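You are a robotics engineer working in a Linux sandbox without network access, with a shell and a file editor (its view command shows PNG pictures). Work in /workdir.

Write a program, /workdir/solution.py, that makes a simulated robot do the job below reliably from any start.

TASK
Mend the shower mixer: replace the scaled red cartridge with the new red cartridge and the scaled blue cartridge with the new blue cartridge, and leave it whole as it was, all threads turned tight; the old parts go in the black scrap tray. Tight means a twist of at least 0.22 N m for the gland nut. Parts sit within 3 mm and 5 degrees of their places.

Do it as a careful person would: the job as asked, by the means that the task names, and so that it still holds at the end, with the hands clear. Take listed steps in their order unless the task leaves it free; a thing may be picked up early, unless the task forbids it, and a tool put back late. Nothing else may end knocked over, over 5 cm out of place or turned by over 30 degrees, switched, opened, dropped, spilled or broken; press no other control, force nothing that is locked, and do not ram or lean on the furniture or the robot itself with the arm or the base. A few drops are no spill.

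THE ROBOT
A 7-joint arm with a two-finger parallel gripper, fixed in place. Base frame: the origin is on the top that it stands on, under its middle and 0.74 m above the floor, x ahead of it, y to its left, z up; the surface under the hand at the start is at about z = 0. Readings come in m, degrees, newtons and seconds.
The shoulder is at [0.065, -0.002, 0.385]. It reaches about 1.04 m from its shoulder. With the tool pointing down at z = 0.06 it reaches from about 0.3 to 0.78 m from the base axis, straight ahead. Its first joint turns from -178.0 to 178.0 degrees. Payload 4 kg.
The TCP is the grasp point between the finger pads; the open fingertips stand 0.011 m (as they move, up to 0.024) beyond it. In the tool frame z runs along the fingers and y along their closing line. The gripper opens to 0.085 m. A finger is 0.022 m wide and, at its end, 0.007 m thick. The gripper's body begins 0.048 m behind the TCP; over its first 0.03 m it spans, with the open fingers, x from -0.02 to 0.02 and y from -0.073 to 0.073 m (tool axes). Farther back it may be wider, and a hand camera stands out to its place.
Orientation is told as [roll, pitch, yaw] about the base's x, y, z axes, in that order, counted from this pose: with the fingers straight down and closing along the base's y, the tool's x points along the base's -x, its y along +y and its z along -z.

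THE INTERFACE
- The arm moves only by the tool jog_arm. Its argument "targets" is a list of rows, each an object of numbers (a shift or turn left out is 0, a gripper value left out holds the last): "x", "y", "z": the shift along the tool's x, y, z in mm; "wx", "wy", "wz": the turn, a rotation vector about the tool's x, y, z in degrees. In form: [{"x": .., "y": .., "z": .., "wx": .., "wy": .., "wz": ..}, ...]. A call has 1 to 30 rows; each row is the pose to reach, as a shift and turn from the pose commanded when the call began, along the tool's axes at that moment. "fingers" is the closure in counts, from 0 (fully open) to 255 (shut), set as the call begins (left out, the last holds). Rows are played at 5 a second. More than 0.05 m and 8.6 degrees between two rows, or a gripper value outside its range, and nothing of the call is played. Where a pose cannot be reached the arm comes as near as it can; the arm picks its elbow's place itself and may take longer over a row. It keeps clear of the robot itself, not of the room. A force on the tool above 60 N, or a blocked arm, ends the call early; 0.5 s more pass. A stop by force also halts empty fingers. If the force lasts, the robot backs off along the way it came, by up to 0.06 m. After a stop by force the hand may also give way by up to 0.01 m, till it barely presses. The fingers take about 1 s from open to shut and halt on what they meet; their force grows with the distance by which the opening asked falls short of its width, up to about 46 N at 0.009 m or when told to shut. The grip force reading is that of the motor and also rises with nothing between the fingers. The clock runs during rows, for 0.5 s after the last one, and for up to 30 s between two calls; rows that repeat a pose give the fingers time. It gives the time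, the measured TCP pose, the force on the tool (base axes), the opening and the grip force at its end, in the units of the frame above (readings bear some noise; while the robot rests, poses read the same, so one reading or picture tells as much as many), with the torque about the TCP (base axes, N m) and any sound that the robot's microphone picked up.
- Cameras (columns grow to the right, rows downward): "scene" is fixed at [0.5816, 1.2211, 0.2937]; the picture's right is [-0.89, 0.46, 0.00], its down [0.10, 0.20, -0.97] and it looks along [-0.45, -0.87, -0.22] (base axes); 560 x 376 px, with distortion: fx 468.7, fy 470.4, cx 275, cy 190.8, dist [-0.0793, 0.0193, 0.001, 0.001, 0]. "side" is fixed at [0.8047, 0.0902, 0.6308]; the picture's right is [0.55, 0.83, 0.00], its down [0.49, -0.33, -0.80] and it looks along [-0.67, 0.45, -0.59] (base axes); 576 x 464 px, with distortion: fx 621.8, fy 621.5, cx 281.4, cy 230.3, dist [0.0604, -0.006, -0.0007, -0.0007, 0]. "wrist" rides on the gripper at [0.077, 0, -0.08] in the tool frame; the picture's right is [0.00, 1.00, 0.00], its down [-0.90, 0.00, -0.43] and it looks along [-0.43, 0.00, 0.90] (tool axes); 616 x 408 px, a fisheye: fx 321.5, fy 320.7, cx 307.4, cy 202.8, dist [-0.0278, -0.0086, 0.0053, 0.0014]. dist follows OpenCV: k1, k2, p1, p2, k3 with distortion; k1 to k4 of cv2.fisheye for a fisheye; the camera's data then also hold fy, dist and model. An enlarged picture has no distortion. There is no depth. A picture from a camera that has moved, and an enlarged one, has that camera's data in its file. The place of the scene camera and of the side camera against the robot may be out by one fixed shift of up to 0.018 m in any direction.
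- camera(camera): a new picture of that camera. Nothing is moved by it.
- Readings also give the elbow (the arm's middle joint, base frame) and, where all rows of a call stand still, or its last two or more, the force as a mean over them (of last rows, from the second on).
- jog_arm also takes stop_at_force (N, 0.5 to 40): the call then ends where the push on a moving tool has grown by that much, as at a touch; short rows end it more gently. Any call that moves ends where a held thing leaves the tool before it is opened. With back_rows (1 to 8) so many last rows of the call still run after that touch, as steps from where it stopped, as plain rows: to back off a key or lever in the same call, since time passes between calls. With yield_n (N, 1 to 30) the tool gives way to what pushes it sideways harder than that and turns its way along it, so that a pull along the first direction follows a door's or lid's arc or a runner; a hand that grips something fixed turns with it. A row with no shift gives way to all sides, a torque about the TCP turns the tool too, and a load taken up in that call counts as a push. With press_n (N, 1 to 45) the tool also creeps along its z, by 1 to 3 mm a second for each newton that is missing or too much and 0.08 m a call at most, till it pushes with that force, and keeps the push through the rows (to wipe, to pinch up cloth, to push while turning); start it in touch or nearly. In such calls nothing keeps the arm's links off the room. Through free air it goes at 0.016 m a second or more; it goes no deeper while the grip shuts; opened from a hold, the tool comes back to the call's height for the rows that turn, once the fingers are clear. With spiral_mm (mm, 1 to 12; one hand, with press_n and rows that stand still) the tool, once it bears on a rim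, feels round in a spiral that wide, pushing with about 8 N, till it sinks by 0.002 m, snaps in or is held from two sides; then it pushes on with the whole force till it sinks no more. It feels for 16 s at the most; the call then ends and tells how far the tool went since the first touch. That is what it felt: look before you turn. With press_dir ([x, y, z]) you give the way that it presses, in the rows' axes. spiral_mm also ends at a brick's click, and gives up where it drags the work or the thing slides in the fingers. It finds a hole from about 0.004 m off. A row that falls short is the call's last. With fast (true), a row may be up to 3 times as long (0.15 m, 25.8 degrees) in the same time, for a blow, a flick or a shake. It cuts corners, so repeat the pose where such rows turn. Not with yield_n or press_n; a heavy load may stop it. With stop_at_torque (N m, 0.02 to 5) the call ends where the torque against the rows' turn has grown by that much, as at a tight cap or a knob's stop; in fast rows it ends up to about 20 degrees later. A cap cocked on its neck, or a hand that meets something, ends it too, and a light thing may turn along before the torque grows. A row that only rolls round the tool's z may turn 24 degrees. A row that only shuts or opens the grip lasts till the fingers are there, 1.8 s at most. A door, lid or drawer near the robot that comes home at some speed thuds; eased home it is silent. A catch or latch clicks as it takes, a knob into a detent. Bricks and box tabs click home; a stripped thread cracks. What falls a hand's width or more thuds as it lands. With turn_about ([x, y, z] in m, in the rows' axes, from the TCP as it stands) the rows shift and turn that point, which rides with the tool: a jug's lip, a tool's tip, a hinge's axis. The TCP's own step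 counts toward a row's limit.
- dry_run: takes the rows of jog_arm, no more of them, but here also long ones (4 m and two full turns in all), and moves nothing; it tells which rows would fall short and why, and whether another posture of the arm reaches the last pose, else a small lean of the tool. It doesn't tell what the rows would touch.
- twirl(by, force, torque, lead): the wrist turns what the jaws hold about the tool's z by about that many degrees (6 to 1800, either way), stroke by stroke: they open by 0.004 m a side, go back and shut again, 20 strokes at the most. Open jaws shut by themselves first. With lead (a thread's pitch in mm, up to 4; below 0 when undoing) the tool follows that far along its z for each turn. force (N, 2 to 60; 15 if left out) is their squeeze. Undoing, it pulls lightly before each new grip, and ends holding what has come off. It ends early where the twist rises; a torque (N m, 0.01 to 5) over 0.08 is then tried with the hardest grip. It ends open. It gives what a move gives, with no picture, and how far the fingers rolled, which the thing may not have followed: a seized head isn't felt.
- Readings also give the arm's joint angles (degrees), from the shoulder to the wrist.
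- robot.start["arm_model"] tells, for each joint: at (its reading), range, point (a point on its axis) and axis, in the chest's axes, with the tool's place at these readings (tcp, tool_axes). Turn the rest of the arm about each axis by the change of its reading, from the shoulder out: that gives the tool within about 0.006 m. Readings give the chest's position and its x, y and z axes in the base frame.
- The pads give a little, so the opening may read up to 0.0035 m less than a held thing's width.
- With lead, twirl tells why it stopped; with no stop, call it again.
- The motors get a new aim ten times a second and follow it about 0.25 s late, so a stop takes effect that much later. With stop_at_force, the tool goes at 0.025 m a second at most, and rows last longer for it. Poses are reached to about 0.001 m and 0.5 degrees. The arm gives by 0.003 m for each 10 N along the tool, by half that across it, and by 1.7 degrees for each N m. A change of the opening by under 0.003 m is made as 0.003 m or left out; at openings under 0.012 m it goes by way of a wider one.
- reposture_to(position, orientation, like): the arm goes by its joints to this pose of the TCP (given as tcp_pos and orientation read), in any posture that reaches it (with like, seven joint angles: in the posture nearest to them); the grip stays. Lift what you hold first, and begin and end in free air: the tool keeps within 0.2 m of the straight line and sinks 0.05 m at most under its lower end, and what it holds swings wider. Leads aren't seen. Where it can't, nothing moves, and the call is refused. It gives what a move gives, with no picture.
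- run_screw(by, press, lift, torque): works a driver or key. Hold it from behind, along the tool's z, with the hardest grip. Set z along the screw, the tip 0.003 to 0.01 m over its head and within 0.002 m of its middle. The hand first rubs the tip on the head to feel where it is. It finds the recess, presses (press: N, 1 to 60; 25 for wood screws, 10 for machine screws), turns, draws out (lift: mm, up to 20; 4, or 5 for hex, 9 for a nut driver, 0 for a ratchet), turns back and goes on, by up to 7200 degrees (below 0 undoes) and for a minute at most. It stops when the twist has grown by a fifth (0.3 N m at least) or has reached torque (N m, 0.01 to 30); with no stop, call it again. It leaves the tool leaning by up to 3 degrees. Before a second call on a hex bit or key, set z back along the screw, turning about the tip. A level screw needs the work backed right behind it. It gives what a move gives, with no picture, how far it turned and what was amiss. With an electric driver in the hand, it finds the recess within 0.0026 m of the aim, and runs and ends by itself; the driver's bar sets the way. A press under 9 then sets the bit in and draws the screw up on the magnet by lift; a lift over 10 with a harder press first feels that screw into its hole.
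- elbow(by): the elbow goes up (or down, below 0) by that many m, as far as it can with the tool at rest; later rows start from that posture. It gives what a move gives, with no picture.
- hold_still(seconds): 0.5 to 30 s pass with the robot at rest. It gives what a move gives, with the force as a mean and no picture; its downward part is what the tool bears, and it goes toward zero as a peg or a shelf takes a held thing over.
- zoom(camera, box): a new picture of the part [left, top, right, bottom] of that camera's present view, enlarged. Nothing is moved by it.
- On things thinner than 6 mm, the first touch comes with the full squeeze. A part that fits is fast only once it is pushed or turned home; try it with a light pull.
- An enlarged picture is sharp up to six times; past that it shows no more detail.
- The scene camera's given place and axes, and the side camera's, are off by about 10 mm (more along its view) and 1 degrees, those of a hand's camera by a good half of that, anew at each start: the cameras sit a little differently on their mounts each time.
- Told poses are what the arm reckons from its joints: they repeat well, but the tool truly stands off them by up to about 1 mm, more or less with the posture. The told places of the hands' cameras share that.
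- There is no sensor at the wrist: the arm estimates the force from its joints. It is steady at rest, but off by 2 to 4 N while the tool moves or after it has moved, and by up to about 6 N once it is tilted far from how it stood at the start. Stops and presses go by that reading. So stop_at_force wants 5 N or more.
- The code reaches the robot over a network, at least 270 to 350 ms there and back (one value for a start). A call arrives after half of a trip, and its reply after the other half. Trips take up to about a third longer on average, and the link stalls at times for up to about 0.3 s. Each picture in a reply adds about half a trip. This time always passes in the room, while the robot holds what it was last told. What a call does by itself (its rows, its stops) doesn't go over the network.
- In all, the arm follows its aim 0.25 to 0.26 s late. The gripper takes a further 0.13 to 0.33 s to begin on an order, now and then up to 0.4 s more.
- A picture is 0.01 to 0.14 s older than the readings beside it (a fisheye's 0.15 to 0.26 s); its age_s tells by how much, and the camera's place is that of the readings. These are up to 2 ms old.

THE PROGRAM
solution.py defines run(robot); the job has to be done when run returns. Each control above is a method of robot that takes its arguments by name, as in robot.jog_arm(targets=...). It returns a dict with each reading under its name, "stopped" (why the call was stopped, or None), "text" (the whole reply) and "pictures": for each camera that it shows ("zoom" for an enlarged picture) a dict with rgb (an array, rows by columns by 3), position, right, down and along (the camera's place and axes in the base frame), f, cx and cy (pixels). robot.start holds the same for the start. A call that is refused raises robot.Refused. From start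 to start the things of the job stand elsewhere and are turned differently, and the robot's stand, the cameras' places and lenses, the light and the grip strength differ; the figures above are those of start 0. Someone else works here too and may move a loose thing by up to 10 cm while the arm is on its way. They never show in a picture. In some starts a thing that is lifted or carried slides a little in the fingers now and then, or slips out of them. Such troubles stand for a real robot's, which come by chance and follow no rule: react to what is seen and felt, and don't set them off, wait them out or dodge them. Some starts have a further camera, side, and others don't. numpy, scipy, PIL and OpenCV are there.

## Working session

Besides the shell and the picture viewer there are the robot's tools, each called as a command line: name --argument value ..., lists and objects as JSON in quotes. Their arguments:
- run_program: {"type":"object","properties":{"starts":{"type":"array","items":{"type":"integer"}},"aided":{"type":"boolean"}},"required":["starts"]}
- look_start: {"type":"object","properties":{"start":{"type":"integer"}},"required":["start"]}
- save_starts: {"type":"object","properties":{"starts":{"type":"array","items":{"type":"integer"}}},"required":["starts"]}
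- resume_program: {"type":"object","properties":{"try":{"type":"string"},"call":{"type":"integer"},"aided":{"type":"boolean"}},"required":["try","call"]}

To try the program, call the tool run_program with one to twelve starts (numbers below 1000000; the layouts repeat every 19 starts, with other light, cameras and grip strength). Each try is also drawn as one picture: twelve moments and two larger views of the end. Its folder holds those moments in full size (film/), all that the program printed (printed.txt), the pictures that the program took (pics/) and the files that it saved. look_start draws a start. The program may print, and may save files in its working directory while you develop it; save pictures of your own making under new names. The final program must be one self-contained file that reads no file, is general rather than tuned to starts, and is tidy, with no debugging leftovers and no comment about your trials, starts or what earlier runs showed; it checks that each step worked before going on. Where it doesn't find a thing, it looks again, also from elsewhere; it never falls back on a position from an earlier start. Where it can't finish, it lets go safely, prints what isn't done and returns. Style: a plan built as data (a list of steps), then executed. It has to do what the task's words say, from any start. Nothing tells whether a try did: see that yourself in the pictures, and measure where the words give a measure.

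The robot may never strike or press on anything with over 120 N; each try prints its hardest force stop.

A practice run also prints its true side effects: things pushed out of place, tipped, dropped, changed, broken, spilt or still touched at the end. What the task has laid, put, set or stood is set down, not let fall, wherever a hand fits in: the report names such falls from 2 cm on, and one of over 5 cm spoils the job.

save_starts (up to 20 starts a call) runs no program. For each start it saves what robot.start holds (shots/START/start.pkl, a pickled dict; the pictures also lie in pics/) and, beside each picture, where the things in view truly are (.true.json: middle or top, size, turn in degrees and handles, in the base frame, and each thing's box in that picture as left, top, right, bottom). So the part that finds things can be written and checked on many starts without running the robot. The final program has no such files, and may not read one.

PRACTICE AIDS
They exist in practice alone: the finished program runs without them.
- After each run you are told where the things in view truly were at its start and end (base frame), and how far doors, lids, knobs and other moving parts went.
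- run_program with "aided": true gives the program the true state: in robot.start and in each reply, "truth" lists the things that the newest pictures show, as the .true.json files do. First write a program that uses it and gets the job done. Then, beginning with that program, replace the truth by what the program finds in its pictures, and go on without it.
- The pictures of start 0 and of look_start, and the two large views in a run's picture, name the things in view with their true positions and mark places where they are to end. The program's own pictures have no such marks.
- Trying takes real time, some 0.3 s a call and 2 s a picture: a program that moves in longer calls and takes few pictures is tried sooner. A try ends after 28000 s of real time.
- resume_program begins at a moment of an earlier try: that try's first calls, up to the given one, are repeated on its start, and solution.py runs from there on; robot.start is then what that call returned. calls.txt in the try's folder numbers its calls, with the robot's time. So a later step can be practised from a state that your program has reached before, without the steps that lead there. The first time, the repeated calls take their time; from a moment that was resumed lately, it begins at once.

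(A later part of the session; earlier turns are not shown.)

run_program --starts '[114,115,116,117,119,120,123,124,125,127,130,132]' --aided true

```text
start 114: the program ran to its end; ended at 794 s after 264 calls; force stops 0; side effects: none; picture: runs/012_start114/film.png
truly, at the start (base frame, m): shower mixer body middle [0.2, 0.532, 0.03], turned 113.0 degrees; new red cartridge middle [0.293, 0.158, 0.043], turned -48.0 degrees; new blue cartridge middle [0.274, 0.277, 0.043], turned 155.0 degrees; cover plate middle [0.2, 0.532, 0.076], turned 113.0 degrees; gland nut middle [0.22, 0.486, 0.06], turned 113.0 degrees; red topped handle middle [0.22, 0.486, 0.101], turned 113.0 degrees; gland nut middle [0.181, 0.578, 0.06], turned 113.0 degrees; blue topped handle middle [0.181, 0.578, 0.101], turned 113.0 degrees; black scrap tray top [0.269, 0.758, 0.004], turned 109.0 degrees; mixer leaflet middle [-0.071, 0.587, 0.133], turned 101.0 degrees; scrap tray middle [0.269, 0.758, 0.014], turned 109.0 degrees; cartridge board middle [0.255, 0.239, 0.01], turned 77.0 degrees
truly, at the end (base frame, m): shower mixer body middle [0.199, 0.532, 0.03], turned 112.0 degrees; new red cartridge middle [0.218, 0.486, 0.075], turned -8.0 degrees; new blue cartridge middle [0.18, 0.578, 0.075], turned 177.0 degrees; cover plate middle [0.343, 0.547, 0.005], turned 120.0 degrees; gland nut middle [0.218, 0.486, 0.06], turned -109.0 degrees; red topped handle middle [0.418, 0.398, 0.018], turned 90.0 degrees; gland nut middle [0.448, 0.547, 0.011], turned -120.0 degrees; blue topped handle middle [0.328, 0.397, 0.018], turned 85.0 degrees; scaled red cartridge middle [0.277, 0.736, 0.039], turned 142.0 degrees; scaled blue cartridge middle [0.262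, 0.779, 0.039], turned -180.0 degrees; black scrap tray top [0.269, 0.758, 0.004], turned 109.0 degrees; mixer leaflet middle [-0.071, 0.587, 0.133], turned 101.0 degrees; cartridge board middle [0.255, 0.239, 0.01], turned 77.0 degrees
remove cover plate: the load slipped
fit new blue cartridge: the new blue cartridge is not in its place
fit new blue cartridge: there is no way to take the new blue cartridge
fit new blue cartridge: there is no way to take the new blue cartridge
fit new blue cartridge: there is no way to take the new blue cartridge
fit new blue cartridge: there is no way to take the new blue cartridge
fit new blue cartridge: there is no way to take the new blue cartridge
Not done: fit new blue cartridge; fit blue gland nut; tighten blue gland nut; fit cover plate; fit red handle; fit blue handle; inspect scrap tray; inspect mixer

start 115: the program ran to its end; ended at 976 s after 350 calls; force stops 0; side effects: none; picture: runs/012_start115/film.png
truly, at the start (base frame, m): shower mixer body middle [0.556, 0.469, 0.03], turned 87.0 degrees; new red cartridge middle [0.462, 0.176, 0.043], turned 105.0 degrees; new blue cartridge middle [0.394, 0.213, 0.043], turned -71.0 degrees; cover plate middle [0.556, 0.469, 0.076], turned 87.0 degrees; gland nut middle [0.553, 0.419, 0.06], turned 87.0 degrees; red topped handle middle [0.553, 0.419, 0.101], turned 87.0 degrees; gland nut middle [0.559, 0.519, 0.06], turned 87.0 degrees; blue topped handle middle [0.559, 0.519, 0.101], turned 87.0 degrees; black scrap tray top [0.464, 0.715, 0.004], turned 77.0 degrees; mixer leaflet middle [0.062, 0.512, 0.133], turned 82.0 degrees
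truly, at the end (base frame, m): shower mixer body middle [0.556, 0.469, 0.03], turned 86.0 degrees; new red cartridge middle [0.553, 0.419, 0.075], turned 117.0 degrees; new blue cartridge middle [0.559, 0.519, 0.075], turned 15.0 degrees; cover plate middle [0.556, 0.469, 0.076], turned 86.0 degrees; gland nut middle [0.553, 0.419, 0.06], turned -133.0 degrees; red topped handle middle [0.553, 0.419, 0.101], turned 92.0 degrees; gland nut middle [0.559, 0.519, 0.06], turned -120.0 degrees; blue topped handle middle [0.559, 0.519, 0.101], turned 86.0 degrees; scaled red cartridge middle [0.458, 0.688, 0.039], turned 135.0 degrees; scaled blue cartridge middle [0.468, 0.737, 0.039], turned 151.0 degrees; black scrap tray top [0.464, 0.715, 0.004], turned 77.0 degrees; cartridge board middle [0.394, 0.167, 0.01], turned 95.0 degrees
The mixer is mended.

start 116: the program ran to its end; ended at 1251 s after 515 calls; force stops 0; side effects: none; picture: runs/012_start116/film.png
truly, at the start (base frame, m): shower mixer body middle [0.461, 0.45, 0.03], turned -149.0 degrees; new red cartridge middle [0.781, 0.445, 0.043], turned -24.0 degrees; new blue cartridge middle [0.683, 0.376, 0.043], turned 147.0 degrees; cover plate middle [0.461, 0.45, 0.076], turned -149.0 degrees; gland nut middle [0.504, 0.476, 0.06], turned -149.0 degrees; red topped handle middle [0.504, 0.476, 0.101], turned -149.0 degrees; gland nut middle [0.418, 0.424, 0.06], turned -149.0 degrees; blue topped handle middle [0.418, 0.424, 0.101], turned -149.0 degrees; black scrap tray top [0.228, 0.408, 0.004], turned -152.0 degrees; scrap tray middle [0.228, 0.408, 0.014], turned -152.0 degrees
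truly, at the end (base frame, m): shower mixer body middle [0.465, 0.494, 0.03], turned -163.0 degrees; new red cartridge middle [0.513, 0.508, 0.075], turned 5.0 degrees; new blue cartridge middle [0.417, 0.479, 0.075], turned 174.0 degrees; cover plate middle [0.479, 0.309, 0.005], turned -150.0 degrees; gland nut middle [0.513, 0.508, 0.06], turned -25.0 degrees; red topped handle middle [0.342, 0.534, 0.018], turned -120.0 degrees; gland nut middle [0.417, 0.479, 0.066], turned 3.0 degrees; blue topped handle middle [0.298, 0.293, 0.018], turned -150.0 degrees; scaled red cartridge middle [0.251, 0.42, 0.039], turned -120.0 degrees; scaled blue cartridge middle [0.208, 0.397, 0.039], turned -120.0 degrees; black scrap tray top [0.228, 0.408, 0.004], turned -152.0 degrees; mixer leaflet middle [0.365, 0.008, 0.133], turned -170.0 degrees
truly, parts that move: brown carton back bottom flap turns from 90 (shut) to 0 (open) degrees: 0 at the start, 0 to 0 on the way, 0 at the end; brown carton front bottom flap turns from 90 (shut) to 0 (open) degrees: 0 at the start, 0 to 0 on the way, 0 at the end; brown carton left bottom flap turns from 90 (shut) to 0 (open) degrees: 0 at the start, 0 to 0 on the way, 0 at the end; iron heat dial turns from 0 (shut) to 270 (open) degrees: 0 at the start, 0 to 0 on the way, 0 at the end
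tighten blue gland nut: the blue gland nut is nowhere in sight
tighten blue gland nut: the blue gland nut is nowhere in sight
tighten blue gland nut: the blue gland nut is nowhere in sight
tighten blue gland nut: the fingers missed the blue gland nut
tighten blue gland nut: the blue gland nut is nowhere in sight
tighten blue gland nut: the blue gland nut is nowhere in sight
Not done: tighten blue gland nut; fit cover plate; fit red handle; fit blue handle; inspect scrap tray; inspect mixer

start 117: the program ran to its end; ended at 1373 s after 528 calls; force stops 0; side effects: none; picture: runs/012_start117/film.png
truly, at the start (base frame, m): shower mixer body middle [0.233, 0.524, 0.03], turned 80.0 degrees; new red cartridge middle [0.319, 0.18, 0.043], turned -97.0 degrees; new blue cartridge middle [0.461, 0.323, 0.011], turned 100.0 degrees; cover plate middle [0.233, 0.524, 0.076], turned 80.0 degrees; gland nut middle [0.224, 0.474, 0.06], turned 80.0 degrees; red topped handle middle [0.224, 0.474, 0.101], turned 80.0 degrees; gland nut middle [0.241, 0.573, 0.06], turned 80.0 degrees; blue topped handle middle [0.241, 0.573, 0.101], turned 80.0 degrees; black scrap tray top [0.24, 0.792, 0.004], turned 69.0 degrees; cartridge board middle [0.26, 0.204, 0.01], turned 97.0 degrees; mixer leaflet middle [-0.058, 0.565, 0.133], turned 76.0 degrees; scrap tray middle [0.24, 0.792, 0.014], turned 69.0 degrees
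truly, at the end (base frame, m): shower mixer body middle [0.233, 0.524, 0.03], turned 80.0 degrees; new red cartridge middle [0.224, 0.474, 0.075], turned -63.0 degrees; new blue cartridge middle [0.461, 0.323, 0.011], turned 100.0 degrees; cover plate middle [0.358, 0.474, 0.005], turned 75.0 degrees; gland nut middle [0.132, 0.353, 0.011], turned -120.0 degrees; red topped handle middle [0.447, 0.428, 0.018], turned 60.0 degrees; gland nut middle [0.241, 0.573, 0.06], turned 80.0 degrees; blue topped handle middle [0.102, 0.504, 0.018], turned 90.0 degrees; scaled red cartridge middle [0.232, 0.775, 0.039], turned 151.0 degrees; scaled blue cartridge middle [0.241, 0.573, 0.075], turned 80.0 degrees; black scrap tray top [0.24, 0.792, 0.004], turned 69.0 degrees
truly, parts that move: brown carton back bottom flap turns from 90 (shut) to 0 (open) degrees: 0 at the start, 0 to 0 on the way, 0 at the end; brown carton right bottom flap turns from 90 (shut) to 0 (open) degrees: -0 at the start, -0 to -0 on the way, -0 at the end; brown carton right wall turns from 90 (shut) to 0 (open) degrees: 2 at the start, 2 to 2 on the way, 2 at the end; brown carton back wall turns from 90 (shut) to 0 (open) degrees: 178 at the start, 178 to 178 on the way, 178 at the end; brown carton left bottom flap turns from 90 (shut) to 0 (open) degrees: 0 at the start, 0 to 0 on the way, 0 at the end; brown carton front bottom flap turns from 90 (shut) to 0 (open) degrees: 0 at the start, 0 to 0 on the way, 0 at the end
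fit red gland nut: the red gland nut is nowhere in sight
fit red gland nut: the red gland nut is nowhere in sight
fit red gland nut: the red gland nut is nowhere in sight
fit red gland nut: the red gland nut is nowhere in sight
fit red gland nut: the red gland nut is nowhere in sight
fit red gland nut: the red gland nut is nowhere in sight
Not done: fit red gland nut; tighten red gland nut; remove blue gland nut; scrap scaled blue cartridge; fit new blue cartridge; fit blue gland nut; tighten blue gland nut; fit cover plate; fit red handle; fit blue handle; inspect scrap tray; inspect mixer

start 119: the program ran to its end; ended at 1007 s after 345 calls; force stops 0; side effects: none; picture: runs/012_start119/film.png
truly, at the start (base frame, m): shower mixer body middle [0.368, 0.478, 0.03], turned 118.0 degrees; new red cartridge middle [0.489, 0.148, 0.043], turned 119.0 degrees; new blue cartridge middle [0.522, 0.253, 0.043], turned -89.0 degrees; cover plate middle [0.368, 0.478, 0.076], turned 118.0 degrees; gland nut middle [0.392, 0.434, 0.06], turned 118.0 degrees; red topped handle middle [0.392, 0.434, 0.101], turned 118.0 degrees; gland nut middle [0.345, 0.522, 0.06], turned 118.0 degrees; blue topped handle middle [0.345, 0.522, 0.101], turned 118.0 degrees; black scrap tray top [0.415, 0.713, 0.004], turned 119.0 degrees; mixer leaflet middle [0.024, 0.587, 0.133], turned 93.0 degrees; cartridge board middle [0.412, 0.167, 0.01], turned 85.0 degrees; scrap tray middle [0.415, 0.713, 0.014], turned 119.0 degrees
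truly, at the end (base frame, m): shower mixer body middle [0.368, 0.478, 0.03], turned 118.0 degrees; new red cartridge middle [0.391, 0.434, 0.075], turned 148.0 degrees; new blue cartridge middle [0.345, 0.522, 0.075], turned -61.0 degrees; cover plate middle [0.368, 0.478, 0.076], turned 118.0 degrees; gland nut middle [0.392, 0.434, 0.06], turned -102.0 degrees; red topped handle middle [0.392, 0.434, 0.101], turned 118.0 degrees; gland nut middle [0.345, 0.522, 0.06], turned -85.0 degrees; blue topped handle middle [0.345, 0.522, 0.101], turned 118.0 degrees; scaled red cartridge middle [0.429, 0.694, 0.039], turned 166.0 degrees; scaled blue cartridge middle [0.402, 0.737, 0.039], turned -150.0 degrees; black scrap tray top [0.415, 0.713, 0.004], turned 119.0 degrees; mixer leaflet middle [0.024, 0.587, 0.133], turned 93.0 degrees; cartridge board middle [0.412, 0.167, 0.01], turned 85.0 degrees
The mixer is mended.

start 120: the program ran to its end; ended at 1086 s after 404 calls; force stops 0; side effects: none; picture: runs/012_start120/film.png
truly, at the start (base frame, m): shower mixer body middle [0.414, 0.533, 0.03], turned 36.0 degrees; new red cartridge middle [0.521, 0.165, 0.043], turned -132.0 degrees; new blue cartridge middle [0.537, 0.267, 0.043], turned 98.0 degrees; cover plate middle [0.414, 0.533, 0.076], turned 36.0 degrees; gland nut middle [0.374, 0.504, 0.06], turned 36.0 degrees; red topped handle middle [0.374, 0.504, 0.101], turned 36.0 degrees; gland nut middle [0.455, 0.562, 0.06], turned 36.0 degrees; blue topped handle middle [0.455, 0.562, 0.101], turned 36.0 degrees; black scrap tray top [0.389, 0.775, 0.004], turned 85.0 degrees; mixer leaflet middle [0.062, 0.553, 0.133], turned 101.0 degrees; cartridge board middle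 [0.41, 0.196, 0.01], turned 97.0 degrees
truly, at the end (base frame, m): shower mixer body middle [0.414, 0.533, 0.03], turned 35.0 degrees; new red cartridge middle [0.373, 0.504, 0.075], turned -95.0 degrees; new blue cartridge middle [0.455, 0.563, 0.075], turned 117.0 degrees; cover plate middle [0.414, 0.534, 0.076], turned 35.0 degrees; gland nut middle [0.373, 0.504, 0.06], turned 177.0 degrees; red topped handle middle [0.373, 0.504, 0.101], turned 35.0 degrees; gland nut middle [0.454, 0.562, 0.06], turned 175.0 degrees; blue topped handle middle [0.454, 0.562, 0.101], turned 35.0 degrees; scaled red cartridge middle [0.387, 0.747, 0.039], turned 90.0 degrees; scaled blue cartridge middle [0.39, 0.797, 0.039], turned 105.0 degrees; black scrap tray top [0.389, 0.775, 0.004], turned 85.0 degrees; mixer leaflet middle [0.062, 0.553, 0.133], turned 101.0 degrees; cartridge board middle [0.41, 0.196, 0.01], turned 97.0 degrees
The mixer is mended.

start 123: the program ran to its end; ended at 1565 s after 541 calls; force stops 0; side effects: none; picture: runs/012_start123/film.png
truly, at the start (base frame, m): shower mixer body middle [0.324, 0.459, 0.03], turned 70.0 degrees; new red cartridge middle [0.433, 0.183, 0.043], turned 14.0 degrees; new blue cartridge middle [0.479, 0.281, 0.035], turned 112.0 degrees; cover plate middle [0.324, 0.459, 0.076], turned 70.0 degrees; gland nut middle [0.307, 0.412, 0.06], turned 70.0 degrees; red topped handle middle [0.307, 0.412, 0.101], turned 70.0 degrees; gland nut middle [0.341, 0.506, 0.06], turned 70.0 degrees; blue topped handle middle [0.341, 0.506, 0.101], turned 70.0 degrees; black scrap tray top [0.333, 0.69, 0.004], turned 62.0 degrees; mixer leaflet middle [0.002, 0.562, 0.133], turned 87.0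 degrees
truly, at the end (base frame, m): shower mixer body middle [0.324, 0.459, 0.03], turned 70.0 degrees; new red cartridge middle [0.307, 0.413, 0.075], turned 53.0 degrees; new blue cartridge middle [0.479, 0.281, 0.035], turned 112.0 degrees; cover plate middle [0.463, 0.443, 0.005], turned 75.0 degrees; gland nut middle [0.238, 0.308, 0.011], turned -180.0 degrees; red topped handle middle [0.223, 0.546, 0.018], turned 90.0 degrees; gland nut middle [0.341, 0.506, 0.06], turned 70.0 degrees; blue topped handle middle [0.193, 0.457, 0.018], turned 90.0 degrees; scaled red cartridge middle [0.321, 0.668, 0.039], turned 90.0 degrees; scaled blue cartridge middle [0.341, 0.506, 0.075], turned 70.0 degrees; black scrap tray top [0.333, 0.69, 0.004], turned 62.0 degrees; mixer leaflet middle [0.002, 0.562, 0.133], turned 87.0 degrees; scrap tray middle [0.333, 0.69, 0.014], turned 62.0 degrees; cartridge board middle [0.308, 0.159, 0.01], turned 104.0 degrees
fit red gland nut: the scene keeps changing
fit red gland nut: the scene keeps changing
fit red gland nut: the scene keeps changing
fit red gland nut: the scene keeps changing
fit red gland nut: the scene keeps changing
fit red gland nut: the scene keeps changing
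Not done: fit red gland nut; tighten red gland nut; remove blue gland nut; scrap scaled blue cartridge; fit new blue cartridge; fit blue gland nut; tighten blue gland nut; fit cover plate; fit red handle; fit blue handle; inspect scrap tray; inspect mixer

start 124: the program ran to its end; ended at 949 s after 346 calls; force stops 0; side effects: none; picture: runs/012_start124/film.png
truly, at the start (base frame, m): shower mixer body middle [0.322, 0.437, 0.03], turned 75.0 degrees; new red cartridge middle [0.482, 0.051, 0.043], turned 40.0 degrees; new blue cartridge middle [0.4, 0.168, 0.043], turned 95.0 degrees; cover plate middle [0.322, 0.437, 0.076], turned 75.0 degrees; gland nut middle [0.309, 0.389, 0.06], turned 75.0 degrees; red topped handle middle [0.309, 0.389, 0.101], turned 75.0 degrees; gland nut middle [0.335, 0.486, 0.06], turned 75.0 degrees; blue topped handle middle [0.335, 0.486, 0.101], turned 75.0 degrees; black scrap tray top [0.365, 0.685, 0.004], turned 86.0 degrees; mixer leaflet middle [0.016, 0.509, 0.133], turned 70.0 degrees; scrap tray middle [0.365, 0.685, 0.014], turned 86.0 degrees
truly, at the end (base frame, m): shower mixer body middle [0.322, 0.438, 0.03], turned 75.0 degrees; new red cartridge middle [0.309, 0.39, 0.075], turned 100.0 degrees; new blue cartridge middle [0.335, 0.487, 0.075], turned 124.0 degrees; cover plate middle [0.322, 0.438, 0.076], turned 74.0 degrees; gland nut middle [0.309, 0.389, 0.06], turned -130.0 degrees; red topped handle middle [0.309, 0.389, 0.101], turned 74.0 degrees; gland nut middle [0.335, 0.486, 0.06], turned -148.0 degrees; blue topped handle middle [0.335, 0.486, 0.101], turned 75.0 degrees; scaled red cartridge middle [0.364, 0.661, 0.039], turned 120.0 degrees; scaled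 blue cartridge middle [0.366, 0.707, 0.039], turned 166.0 degrees; black scrap tray top [0.365, 0.685, 0.004], turned 86.0 degrees; mixer leaflet middle [0.016, 0.509, 0.133], turned 70.0 degrees; scrap tray middle [0.365, 0.685, 0.014], turned 86.0 degrees
truly, parts that move: brown carton back bottom flap turns from 90 (shut) to 0 (open) degrees: 0 at the start, 0 to 0 on the way, 0 at the end; brown carton back top flap turns from 90 (shut) to 0 (open) degrees: 0 at the start, 0 to 0 on the way, 0 at the end; brown carton back wall turns from 90 (shut) to 0 (open) degrees: 178 at the start, 178 to 178 on the way, 178 at the end; brown carton left bottom flap turns from 90 (shut) to 0 (open) degrees: 0 at the start, 0 to 0 on the way, 0 at the end; brown carton front bottom flap turns from 90 (shut) to 0 (open) degrees: 0 at the start, 0 to 0 on the way, 0 at the end
The mixer is mended.

start 125: the program ran to its end; ended at 824 s after 270 calls; force stops 0; side effects: none; picture: runs/012_start125/film.png
truly, at the start (base frame, m): shower mixer body middle [0.162, 0.54, 0.03], turned 87.0 degrees; new red cartridge middle [0.405, 0.179, 0.043], turned 115.0 degrees; new blue cartridge middle [0.422, 0.338, 0.043], turned -118.0 degrees; cover plate middle [0.162, 0.54, 0.076], turned 87.0 degrees; gland nut middle [0.159, 0.49, 0.06], turned 87.0 degrees; red topped handle middle [0.159, 0.49, 0.101], turned 87.0 degrees; gland nut middle [0.164, 0.59, 0.06], turned 87.0 degrees; blue topped handle middle [0.164, 0.59, 0.101], turned 87.0 degrees; black scrap tray top [0.232, 0.763, 0.004], turned 67.0 degrees; cartridge board middle [0.297, 0.234, 0.01], turned 94.0 degrees; scrap tray middle [0.232, 0.763, 0.014], turned 67.0 degrees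; mixer leaflet middle [-0.073, 0.55, 0.133], turned 75.0 degrees
truly, at the end (base frame, m): shower mixer body middle [0.161, 0.54, 0.03], turned 87.0 degrees; new red cartridge middle [0.158, 0.49, 0.075], turned 166.0 degrees; new blue cartridge middle [0.163, 0.59, 0.075], turned -75.0 degrees; cover plate middle [0.298, 0.534, 0.005], turned 90.0 degrees; gland nut middle [0.158, 0.49, 0.06], turned -115.0 degrees; red topped handle middle [0.417, 0.533, 0.018], turned 40.0 degrees; gland nut middle [0.087, 0.353, 0.011], turned -105.0 degrees; blue topped handle middle [0.418, 0.429, 0.018], turned 60.0 degrees; scaled red cartridge middle [0.222, 0.74, 0.039], turned 134.0 degrees; scaled blue cartridge middle [0.236, 0.785, 0.039], turned 135.0 degrees; black scrap tray top [0.232, 0.763, 0.004], turned 67.0 degrees; mixer leaflet middle [-0.073, 0.55, 0.133], turned 75.0 degrees
truly, parts that move: brown carton right bottom flap turns from 90 (shut) to 0 (open) degrees: -0 at the start, -0 to -0 on the way, -0 at the end; brown carton back bottom flap turns from 90 (shut) to 0 (open) degrees: 0 at the start, 0 to 0 on the way, 0 at the end; brown carton front bottom flap turns from 90 (shut) to 0 (open) degrees: 0 at the start, 0 to 0 on the way, 0 at the end; brown carton left bottom flap turns from 90 (shut) to 0 (open) degrees: 0 at the start, 0 to 0 on the way, 0 at the end
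remove red handle: the load slipped
fit new red cartridge: the load slipped
fit blue gland nut: there is no way to take the blue gland nut
fit blue gland nut: there is no way to take the blue gland nut
fit blue gland nut: there is no way to take the blue gland nut
fit blue gland nut: there is no way to take the blue gland nut
fit blue gland nut: there is no way to take the blue gland nut
fit blue gland nut: there is no way to take the blue gland nut
Not done: fit blue gland nut; tighten blue gland nut; fit cover plate; fit red handle; fit blue handle; inspect scrap tray; inspect mixer

start 127: the program ran to its end; ended at 928 s after 330 calls; force stops 0; side effects: none; picture: runs/012_start127/film.png
truly, at the start (base frame, m): shower mixer body middle [0.452, 0.49, 0.03], turned 80.0 degrees; new red cartridge middle [0.313, 0.103, 0.043], turned 46.0 degrees; new blue cartridge middle [0.485, 0.139, 0.035], turned 179.0 degrees; cover plate middle [0.452, 0.49, 0.076], turned 80.0 degrees; red topped handle middle [0.443, 0.441, 0.101], turned 80.0 degrees; blue topped handle middle [0.461, 0.539, 0.101], turned 80.0 degrees; black scrap tray top [0.293, 0.637, 0.004], turned 89.0 degrees; cartridge board middle [0.306, 0.123, 0.01], turned 78.0 degrees
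truly, at the end (base frame, m): shower mixer body middle [0.451, 0.491, 0.03], turned 80.0 degrees; new red cartridge middle [0.443, 0.442, 0.075], turned 81.0 degrees; new blue cartridge middle [0.46, 0.54, 0.075], turned -146.0 degrees; cover plate middle [0.452, 0.491, 0.076], turned 80.0 degrees; red topped handle middle [0.442, 0.441, 0.101], turned 80.0 degrees; blue topped handle middle [0.46, 0.54, 0.101], turned 80.0 degrees; scaled red cartridge middle [0.293, 0.613, 0.039], turned 106.0 degrees; scaled blue cartridge middle [0.294, 0.664, 0.039], turned 105.0 degrees; black scrap tray top [0.293, 0.637, 0.004], turned 89.0 degrees; mixer leaflet middle [0.073, 0.513, 0.133], turned 97.0 degrees; scrap tray middle [0.293, 0.637, 0.014], turned 89.0 degrees; cartridge board middle [0.306, 0.123, 0.01], turned 78.0 degrees
The mixer is mended.

start 130: the program ran to its end; ended at 1318 s after 522 calls; force stops 0; side effects: none; picture: runs/012_start130/film.png
truly, at the start (base frame, m): shower mixer body middle [0.393, 0.473, 0.03], turned -177.0 degrees; new red cartridge middle [0.637, 0.434, 0.043], turned -44.0 degrees; new blue cartridge middle [0.585, 0.563, 0.043], turned 60.0 degrees; cover plate middle [0.393, 0.473, 0.076], turned -177.0 degrees; gland nut middle [0.443, 0.475, 0.06], turned -177.0 degrees; red topped handle middle [0.443, 0.475, 0.101], turned -177.0 degrees; gland nut middle [0.343, 0.471, 0.06], turned -177.0 degrees; blue topped handle middle [0.343, 0.471, 0.101], turned -177.0 degrees; black scrap tray top [0.15, 0.421, 0.004], turned -174.0 degrees; mixer leaflet middle [0.391, 0.096, 0.133], turned 169.0 degrees; cartridge board middle [0.664, 0.416, 0.01], turned 170.0 degrees
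truly, at the end (base frame, m): shower mixer body middle [0.393, 0.486, 0.03], turned -163.0 degrees; new red cartridge middle [0.441, 0.501, 0.075], turned -11.0 degrees; new blue cartridge middle [0.345, 0.471, 0.075], turned 58.0 degrees; cover plate middle [0.388, 0.337, 0.005], turned -180.0 degrees; gland nut middle [0.441, 0.501, 0.06], turned -9.0 degrees; red topped handle middle [0.387, 0.593, 0.018], turned -150.0 degrees; gland nut middle [0.345, 0.471, 0.066], turned -148.0 degrees; blue topped handle middle [0.223, 0.577, 0.018], turned -150.0 degrees; scaled red cartridge middle [0.174, 0.425, 0.039], turned -153.0 degrees; scaled blue cartridge middle [0.126, 0.419, 0.039], turned -142.0 degrees; black scrap tray top [0.15, 0.422, 0.004], turned -174.0 degrees; mixer leaflet middle [0.391, 0.096, 0.133], turned 169.0 degrees; iron heat dial middle [0.591, -0.385, 0.199], turned to 0.0 degrees (shut 0.0, open 270.0); iron middle [0.591, -0.37, 0.196], turned -90.0 degrees
truly, parts that move: iron heat dial turns from 0 (shut) to 270 (open) degrees: 0 at the start, 0 to 0 on the way, 0 at the end; brown carton back bottom flap turns from 90 (shut) to 0 (open) degrees: 0 at the start, 0 to 0 on the way, 0 at the end; brown carton right bottom flap turns from 90 (shut) to 0 (open) degrees: -0 at the start, -0 to -0 on the way, -0 at the end; brown carton right wall turns from 90 (shut) to 0 (open) degrees: 2 at the start, 2 to 2 on the way, 2 at the end; brown carton left bottom flap turns from 90 (shut) to 0 (open) degrees: 0 at the start, 0 to 0 on the way, 0 at the end
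tighten blue gland nut: the blue gland nut is nowhere in sight
tighten blue gland nut: the blue gland nut is nowhere in sight
tighten blue gland nut: the blue gland nut is nowhere in sight
tighten blue gland nut: the blue gland nut is nowhere in sight
tighten blue gland nut: the blue gland nut is nowhere in sight
tighten blue gland nut: the blue gland nut is nowhere in sight
Not done: tighten blue gland nut; fit cover plate; fit red handle; fit blue handle; inspect scrap tray; inspect mixer

start 132: the program ran to its end; ended at 1131 s after 378 calls; force stops 0; side effects: none; picture: runs/012_start132/film.png
truly, at the start (base frame, m): shower mixer body middle [0.482, 0.525, 0.03], turned 70.0 degrees; new red cartridge middle [0.554, 0.156, 0.043], turned -113.0 degrees; new blue cartridge middle [0.58, 0.234, 0.035], turned 132.0 degrees; cover plate middle [0.482, 0.525, 0.076], turned 70.0 degrees; gland nut middle [0.464, 0.478, 0.06], turned 70.0 degrees; red topped handle middle [0.464, 0.478, 0.101], turned 70.0 degrees; gland nut middle [0.499, 0.572, 0.06], turned 70.0 degrees; blue topped handle middle [0.499, 0.572, 0.101], turned 70.0 degrees; black scrap tray top [0.396, 0.764, 0.004], turned 61.0 degrees; cartridge board middle [0.417, 0.211, 0.01], turned 89.0 degrees
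truly, at the end (base frame, m): shower mixer body middle [0.481, 0.525, 0.03], turned 69.0 degrees; new red cartridge middle [0.464, 0.478, 0.075], turned -71.0 degrees; new blue cartridge middle [0.499, 0.572, 0.075], turned 157.0 degrees; cover plate middle [0.481, 0.526, 0.076], turned 70.0 degrees; gland nut middle [0.464, 0.478, 0.06], turned -136.0 degrees; red topped handle middle [0.464, 0.478, 0.101], turned 69.0 degrees; gland nut middle [0.499, 0.572, 0.06], turned -135.0 degrees; blue topped handle middle [0.499, 0.572, 0.101], turned 69.0 degrees; scaled red cartridge middle [0.382, 0.739, 0.039], turned 120.0 degrees; scaled blue cartridge middle [0.404, 0.785, 0.039], turned 135.0 degrees; black scrap tray top [0.396, 0.764, 0.004], turned 61.0 degrees; cartridge board middle [0.417, 0.211, 0.01], turned 89.0 degrees
truly, parts that move: brown carton back bottom flap turns from 90 (shut) to 0 (open) degrees: 0 at the start, 0 to 0 on the way, 0 at the end; brown carton back wall turns from 90 (shut) to 0 (open) degrees: 178 at the start, 178 to 178 on the way, 178 at the end
The mixer is mended.
```

```bash
cd /workdir; for s in runs/012_*; do echo $s $(tail -1 $s/log.txt) EXAM $(grep -c EXAMINED $s/log.txt) SPIRAL $(grep -c SPIRAL $s/log.txt); done; grep -h EXAMINED runs/012_start{115,119,120,124,127,132}/log.txt | cut -c1-200
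```

```text
runs/012_start114 END 793.4 2684 EXAM 3 SPIRAL 2
runs/012_start115 END 976.3 3252 EXAM 2 SPIRAL 1
runs/012_start116 END 1251.1 3482 EXAM 9 SPIRAL 1
runs/012_start117 END 1373.0 3404 EXAM 33 SPIRAL 0
runs/012_start119 END 1007.3 3170 EXAM 2 SPIRAL 2
runs/012_start120 END 1086.3 3432 EXAM 4 SPIRAL 2
runs/012_start123 END 1564.3 3784 EXAM 42 SPIRAL 0
runs/012_start124 END 948.5 3007 EXAM 1 SPIRAL 0
runs/012_start125 END 824.0 2546 EXAM 4 SPIRAL 0
runs/012_start127 END 927.5 2952 EXAM 0 SPIRAL 2
runs/012_start130 END 1317.5 3487 EXAM 10 SPIRAL 0
runs/012_start132 END 1130.5 3424 EXAM 4 SPIRAL 1
  EXAMINED blue gland nut True False [312.4, 367.5, -0.1] y14.7 t0.0 [{'centre': [0.553, 0.419, 0.06], 'yaw': -133.0, 'tilt': 0}, {'centre': [0.313, 0.367, 0.011], 'yaw': -105.0, 'tilt': 0}]
  EXAMINED scaled blue cartridge True False [466.2, 737.0, 3.9] y0.0 t0.0 [{'centre': [0.458, 0.688, 0.039], 'yaw': 135.0, 'tilt': 0}, {'centre': [0.468, 0.737, 0.039], 'yaw': 151.0, 'tilt': 0}]
  EXAMINED new blue cartridge True True [344.8, 522.9, 40.0] y118.2 t0.1 [{'centre': [0.391, 0.434, 0.075], 'yaw': 148.0, 'tilt': 0}, {'centre': [0.345, 0.522, 0.075], 'yaw': -61.0, 'tilt': 0}]
  EXAMINED scaled blue cartridge True False [402.1, 737.6, 3.9] y0.0 t0.0 [{'centre': [0.429, 0.694, 0.039], 'yaw': 166.0, 'tilt': 0}, {'centre': [0.402, 0.737, 0.039], 'yaw': -150.0, 'tilt': 0}]
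  EXAMINED red gland nut True True [372.8, 503.9, 55.1] y5.3 t0.1 [{'centre': [0.373, 0.504, 0.066], 'yaw': -175.0, 'tilt': 0}, {'centre': [0.454, 0.562, 0.06], 'yaw': 35.0, 'tilt': 0}]
  EXAMINED new blue cartridge True True [455.2, 562.5, 39.9] y35.5 t0.0 [{'centre': [0.373, 0.504, 0.075], 'yaw': -95.0, 'tilt': 0}, {'centre': [0.455, 0.563, 0.075], 'yaw': 118.0, 'tilt': 0}]
  EXAMINED scaled red cartridge True False [387.7, 747.0, 4.3] y0.0 t0.0 [{'centre': [0.387, 0.747, 0.039], 'yaw': 90.0, 'tilt': 0}, {'centre': [0.39, 0.797, 0.039], 'yaw': 105.0, 'tilt': 0}]
  EXAMINED scaled blue cartridge True False [390.3, 797.2, 4.1] y0.0 t0.0 [{'centre': [0.387, 0.747, 0.039], 'yaw': 90.0, 'tilt': 0}, {'centre': [0.39, 0.797, 0.039], 'yaw': 105.0, 'tilt': 0}]
  EXAMINED new blue cartridge True True [335.3, 486.9, 40.2] y74.8 t0.0 [{'centre': [0.309, 0.389, 0.075], 'yaw': 100.0, 'tilt': 0}, {'centre': [0.335, 0.486, 0.075], 'yaw': 124.0, 'tilt': 0}]
  EXAMINED red gland nut True False [325.5, 475.6, -1.2] y-0.2 t8.3 [{'centre': [0.327, 0.473, 0.011], 'yaw': -120.0, 'tilt': 0}, {'centre': [0.499, 0.572, 0.06], 'yaw': 70.0, 'tilt': 0}]
  EXAMINED new blue cartridge True True [499.3, 571.7, 40.1] y69.4 t0.0 [{'centre': [0.464, 0.478, 0.075], 'yaw': -71.0, 'tilt': 0}, {'centre': [0.499, 0.572, 0.075], 'yaw': 157.0, 'tilt': 0}]
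  EXAMINED scaled red cartridge True False [382.9, 738.8, 3.8] y0.0 t0.0 [{'centre': [0.382, 0.739, 0.039], 'yaw': 120.0, 'tilt': 0}, {'centre': [0.404, 0.785, 0.039], 'yaw': 135.0, 'tilt': 0}]
  EXAMINED scaled blue cartridge True False [404.0, 784.4, 3.8] y0.0 t0.0 [{'centre': [0.382, 0.739, 0.039], 'yaw': 120.0, 'tilt': 0}, {'centre': [0.404, 0.785, 0.039], 'yaw': 135.0, 'tilt': 0}]
```

```bash
cd /workdir && awk '/== fit new blue/,0' runs/012_start114/log.txt | head -60 | cut -c1-260
```

```text
== fit new blue cartridge #231 t688.6 real2441
  look #233 t694.3 p[275.0, 276.0, 169.0] roll38 lean0
    track #233 new blue cartridge: s0.46 n151 [274.3, 276.8, 8.0] y0.0 t0.0 d[-0.0, 1.0, 0.3] r[0.0, 0.0, -0.0] err [0.3, -0.2, 0.0] cpu0
  feel #234 [274.3, 276.8, 70.0] -> False p[274.9, 277.3, 70.7] roll38 lean0.3 F[0.4, -3.4, 0.2] Tz0.1 gap0.0275
  feel #236 [274.3, 276.8, 207.7] -> False p[274.7, 277.2, 208.4] roll38 lean0.3 F[1.8, -3.4, -3.2] Tz-0.19 gap0.012
  look #238 t712.4 p[191.0, 552.0, 208.0] roll36 lean0
    track #238 mixer: s0.61 n388 [199.5, 532.5, -0.2] y112.7 t0.0 d[0.5, 0.2, -0.2] r[0.0, 0.0, 0.1] err [0.5, 0.5, -0.2] cpu0
    in_hand #239 new blue cartridge: s0.49 n60 [191.6, 551.1, 146.9] y22.4 t2.1 d[0.4, -0.2, 1.7] r[-2.0, -0.9, -0.0] err [0.0, 1.2, 1.9] cpu0
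  feel #241 [180.6, 577.1, 124.7] -> False p[180.6, 577.3, 124.0] roll35 lean2.0 F[-0.4, -2.5, -1.4] Tz0.14 gap0.012
  feel #242 [180.6, 577.1, 95.7] -> True p[180.3, 576.9, 103.2] roll35 lean2.4 F[2.0, -2.6, 0.2] Tz0.06 gap0.012
  look #246 t727.4 p[180.0, 577.0, 168.0] roll35 lean2
    track #246 mixer: s0.53 n839 [199.3, 532.4, -0.2] y112.5 t0.0 d[-0.2, -0.1, 0.0] r[0.0, -0.0, -0.2] err [0.3, 0.4, -0.2] cpu0
    settle #246 new blue cartridge: s0.23 n138 [180.5, 577.9, 39.8] y22.5 t0.0 d[0.3, -0.6, -0.0] r[-0.0, 0.0, -0.0] err [0.5, -0.1, -0.2] cpu0
  look #249 t733.1 p[180.0, 579.0, 200.0] roll110 lean0
  look #252 t739.3 p[180.0, 579.0, 200.0] roll-0 lean0
  look #255 t745.2 p[180.0, 578.0, 200.0] roll-110 lean0
    settle #255 new blue cartridge: s0.38 n416 [180.1, 578.4, 39.7] y112.6 t0.1  err [0.1, 0.4, -0.3] cpu0
    pin_down #255 new blue cartridge: s0.43 n241 [176.1, 588.5, 9.5] y-80.1 t58.7  err [1.2, -19.0, -47.2] cpu20
  EXAMINED new blue cartridge True False [176.1, 588.5, 9.5] y-80.1 t58.7 [{'centre': [0.218, 0.486, 0.075], 'yaw': -8.0, 'tilt': 0}, {'centre': [0.18, 0.578, 0.075], 'yaw': 177.0, 'tilt': 0}]
!! fit new blue cartridge: the new blue cartridge is not in its place
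  feel #256 [180.3, 578.5, 200.0] -> False p[180.5, 578.3, 199.9] roll-110 lean0.0 F[1.8, -3.1, -1.3] Tz0.02 gap0.0851
!! fit new blue cartridge: there is no way to take the new blue cartridge
  feel #257 [180.3, 578.5, 200.0] -> False p[180.4, 578.3, 199.9] roll-110 lean0.0 F[1.7, -3.0, -1.2] Tz0.02 gap0.0851
!! fit new blue cartridge: there is no way to take the new blue cartridge
  feel #258 [180.3, 578.5, 200.0] -> False p[180.5, 578.3, 199.9] roll-110 lean0.0 F[1.6, -3.1, -1.3] Tz0.01 gap0.0851
!! fit new blue cartridge: there is no way to take the new blue cartridge
  feel #259 [180.3, 578.5, 200.0] -> False p[180.4, 578.3, 199.9] roll-110 lean0.0 F[1.6, -3.1, -1.3] Tz0.01 gap0.0851
!! fit new blue cartridge: there is no way to take the new blue cartridge
  feel #260 [180.3, 578.5, 200.0] -> False p[180.5, 578.3, 199.9] roll-110 lean0.0 F[1.6, -3.1, -1.2] Tz0.01 gap0.0851
!! fit new blue cartridge: there is no way to take the new blue cartridge
  feel #261 [180.3, 578.5, 200.0] -> False p[180.4, 578.3, 199.9] roll-110 lean0.0 F[1.6, -3.1, -1.2] Tz0.01 gap0.0851
  feel #262 [180.3, 578.5, 200.0] -> False p[180.5, 578.3, 199.9] roll-110 lean0.0 F[1.7, -3.1, -1.2] Tz0.02 gap0.0851
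!! Not done: fit new blue cartridge; fit blue gland nut; tighten blue gland nut; fit cover plate; fit red handle; fit blue handle; inspect scrap tray; inspect mixer
END 793.4 2684
```

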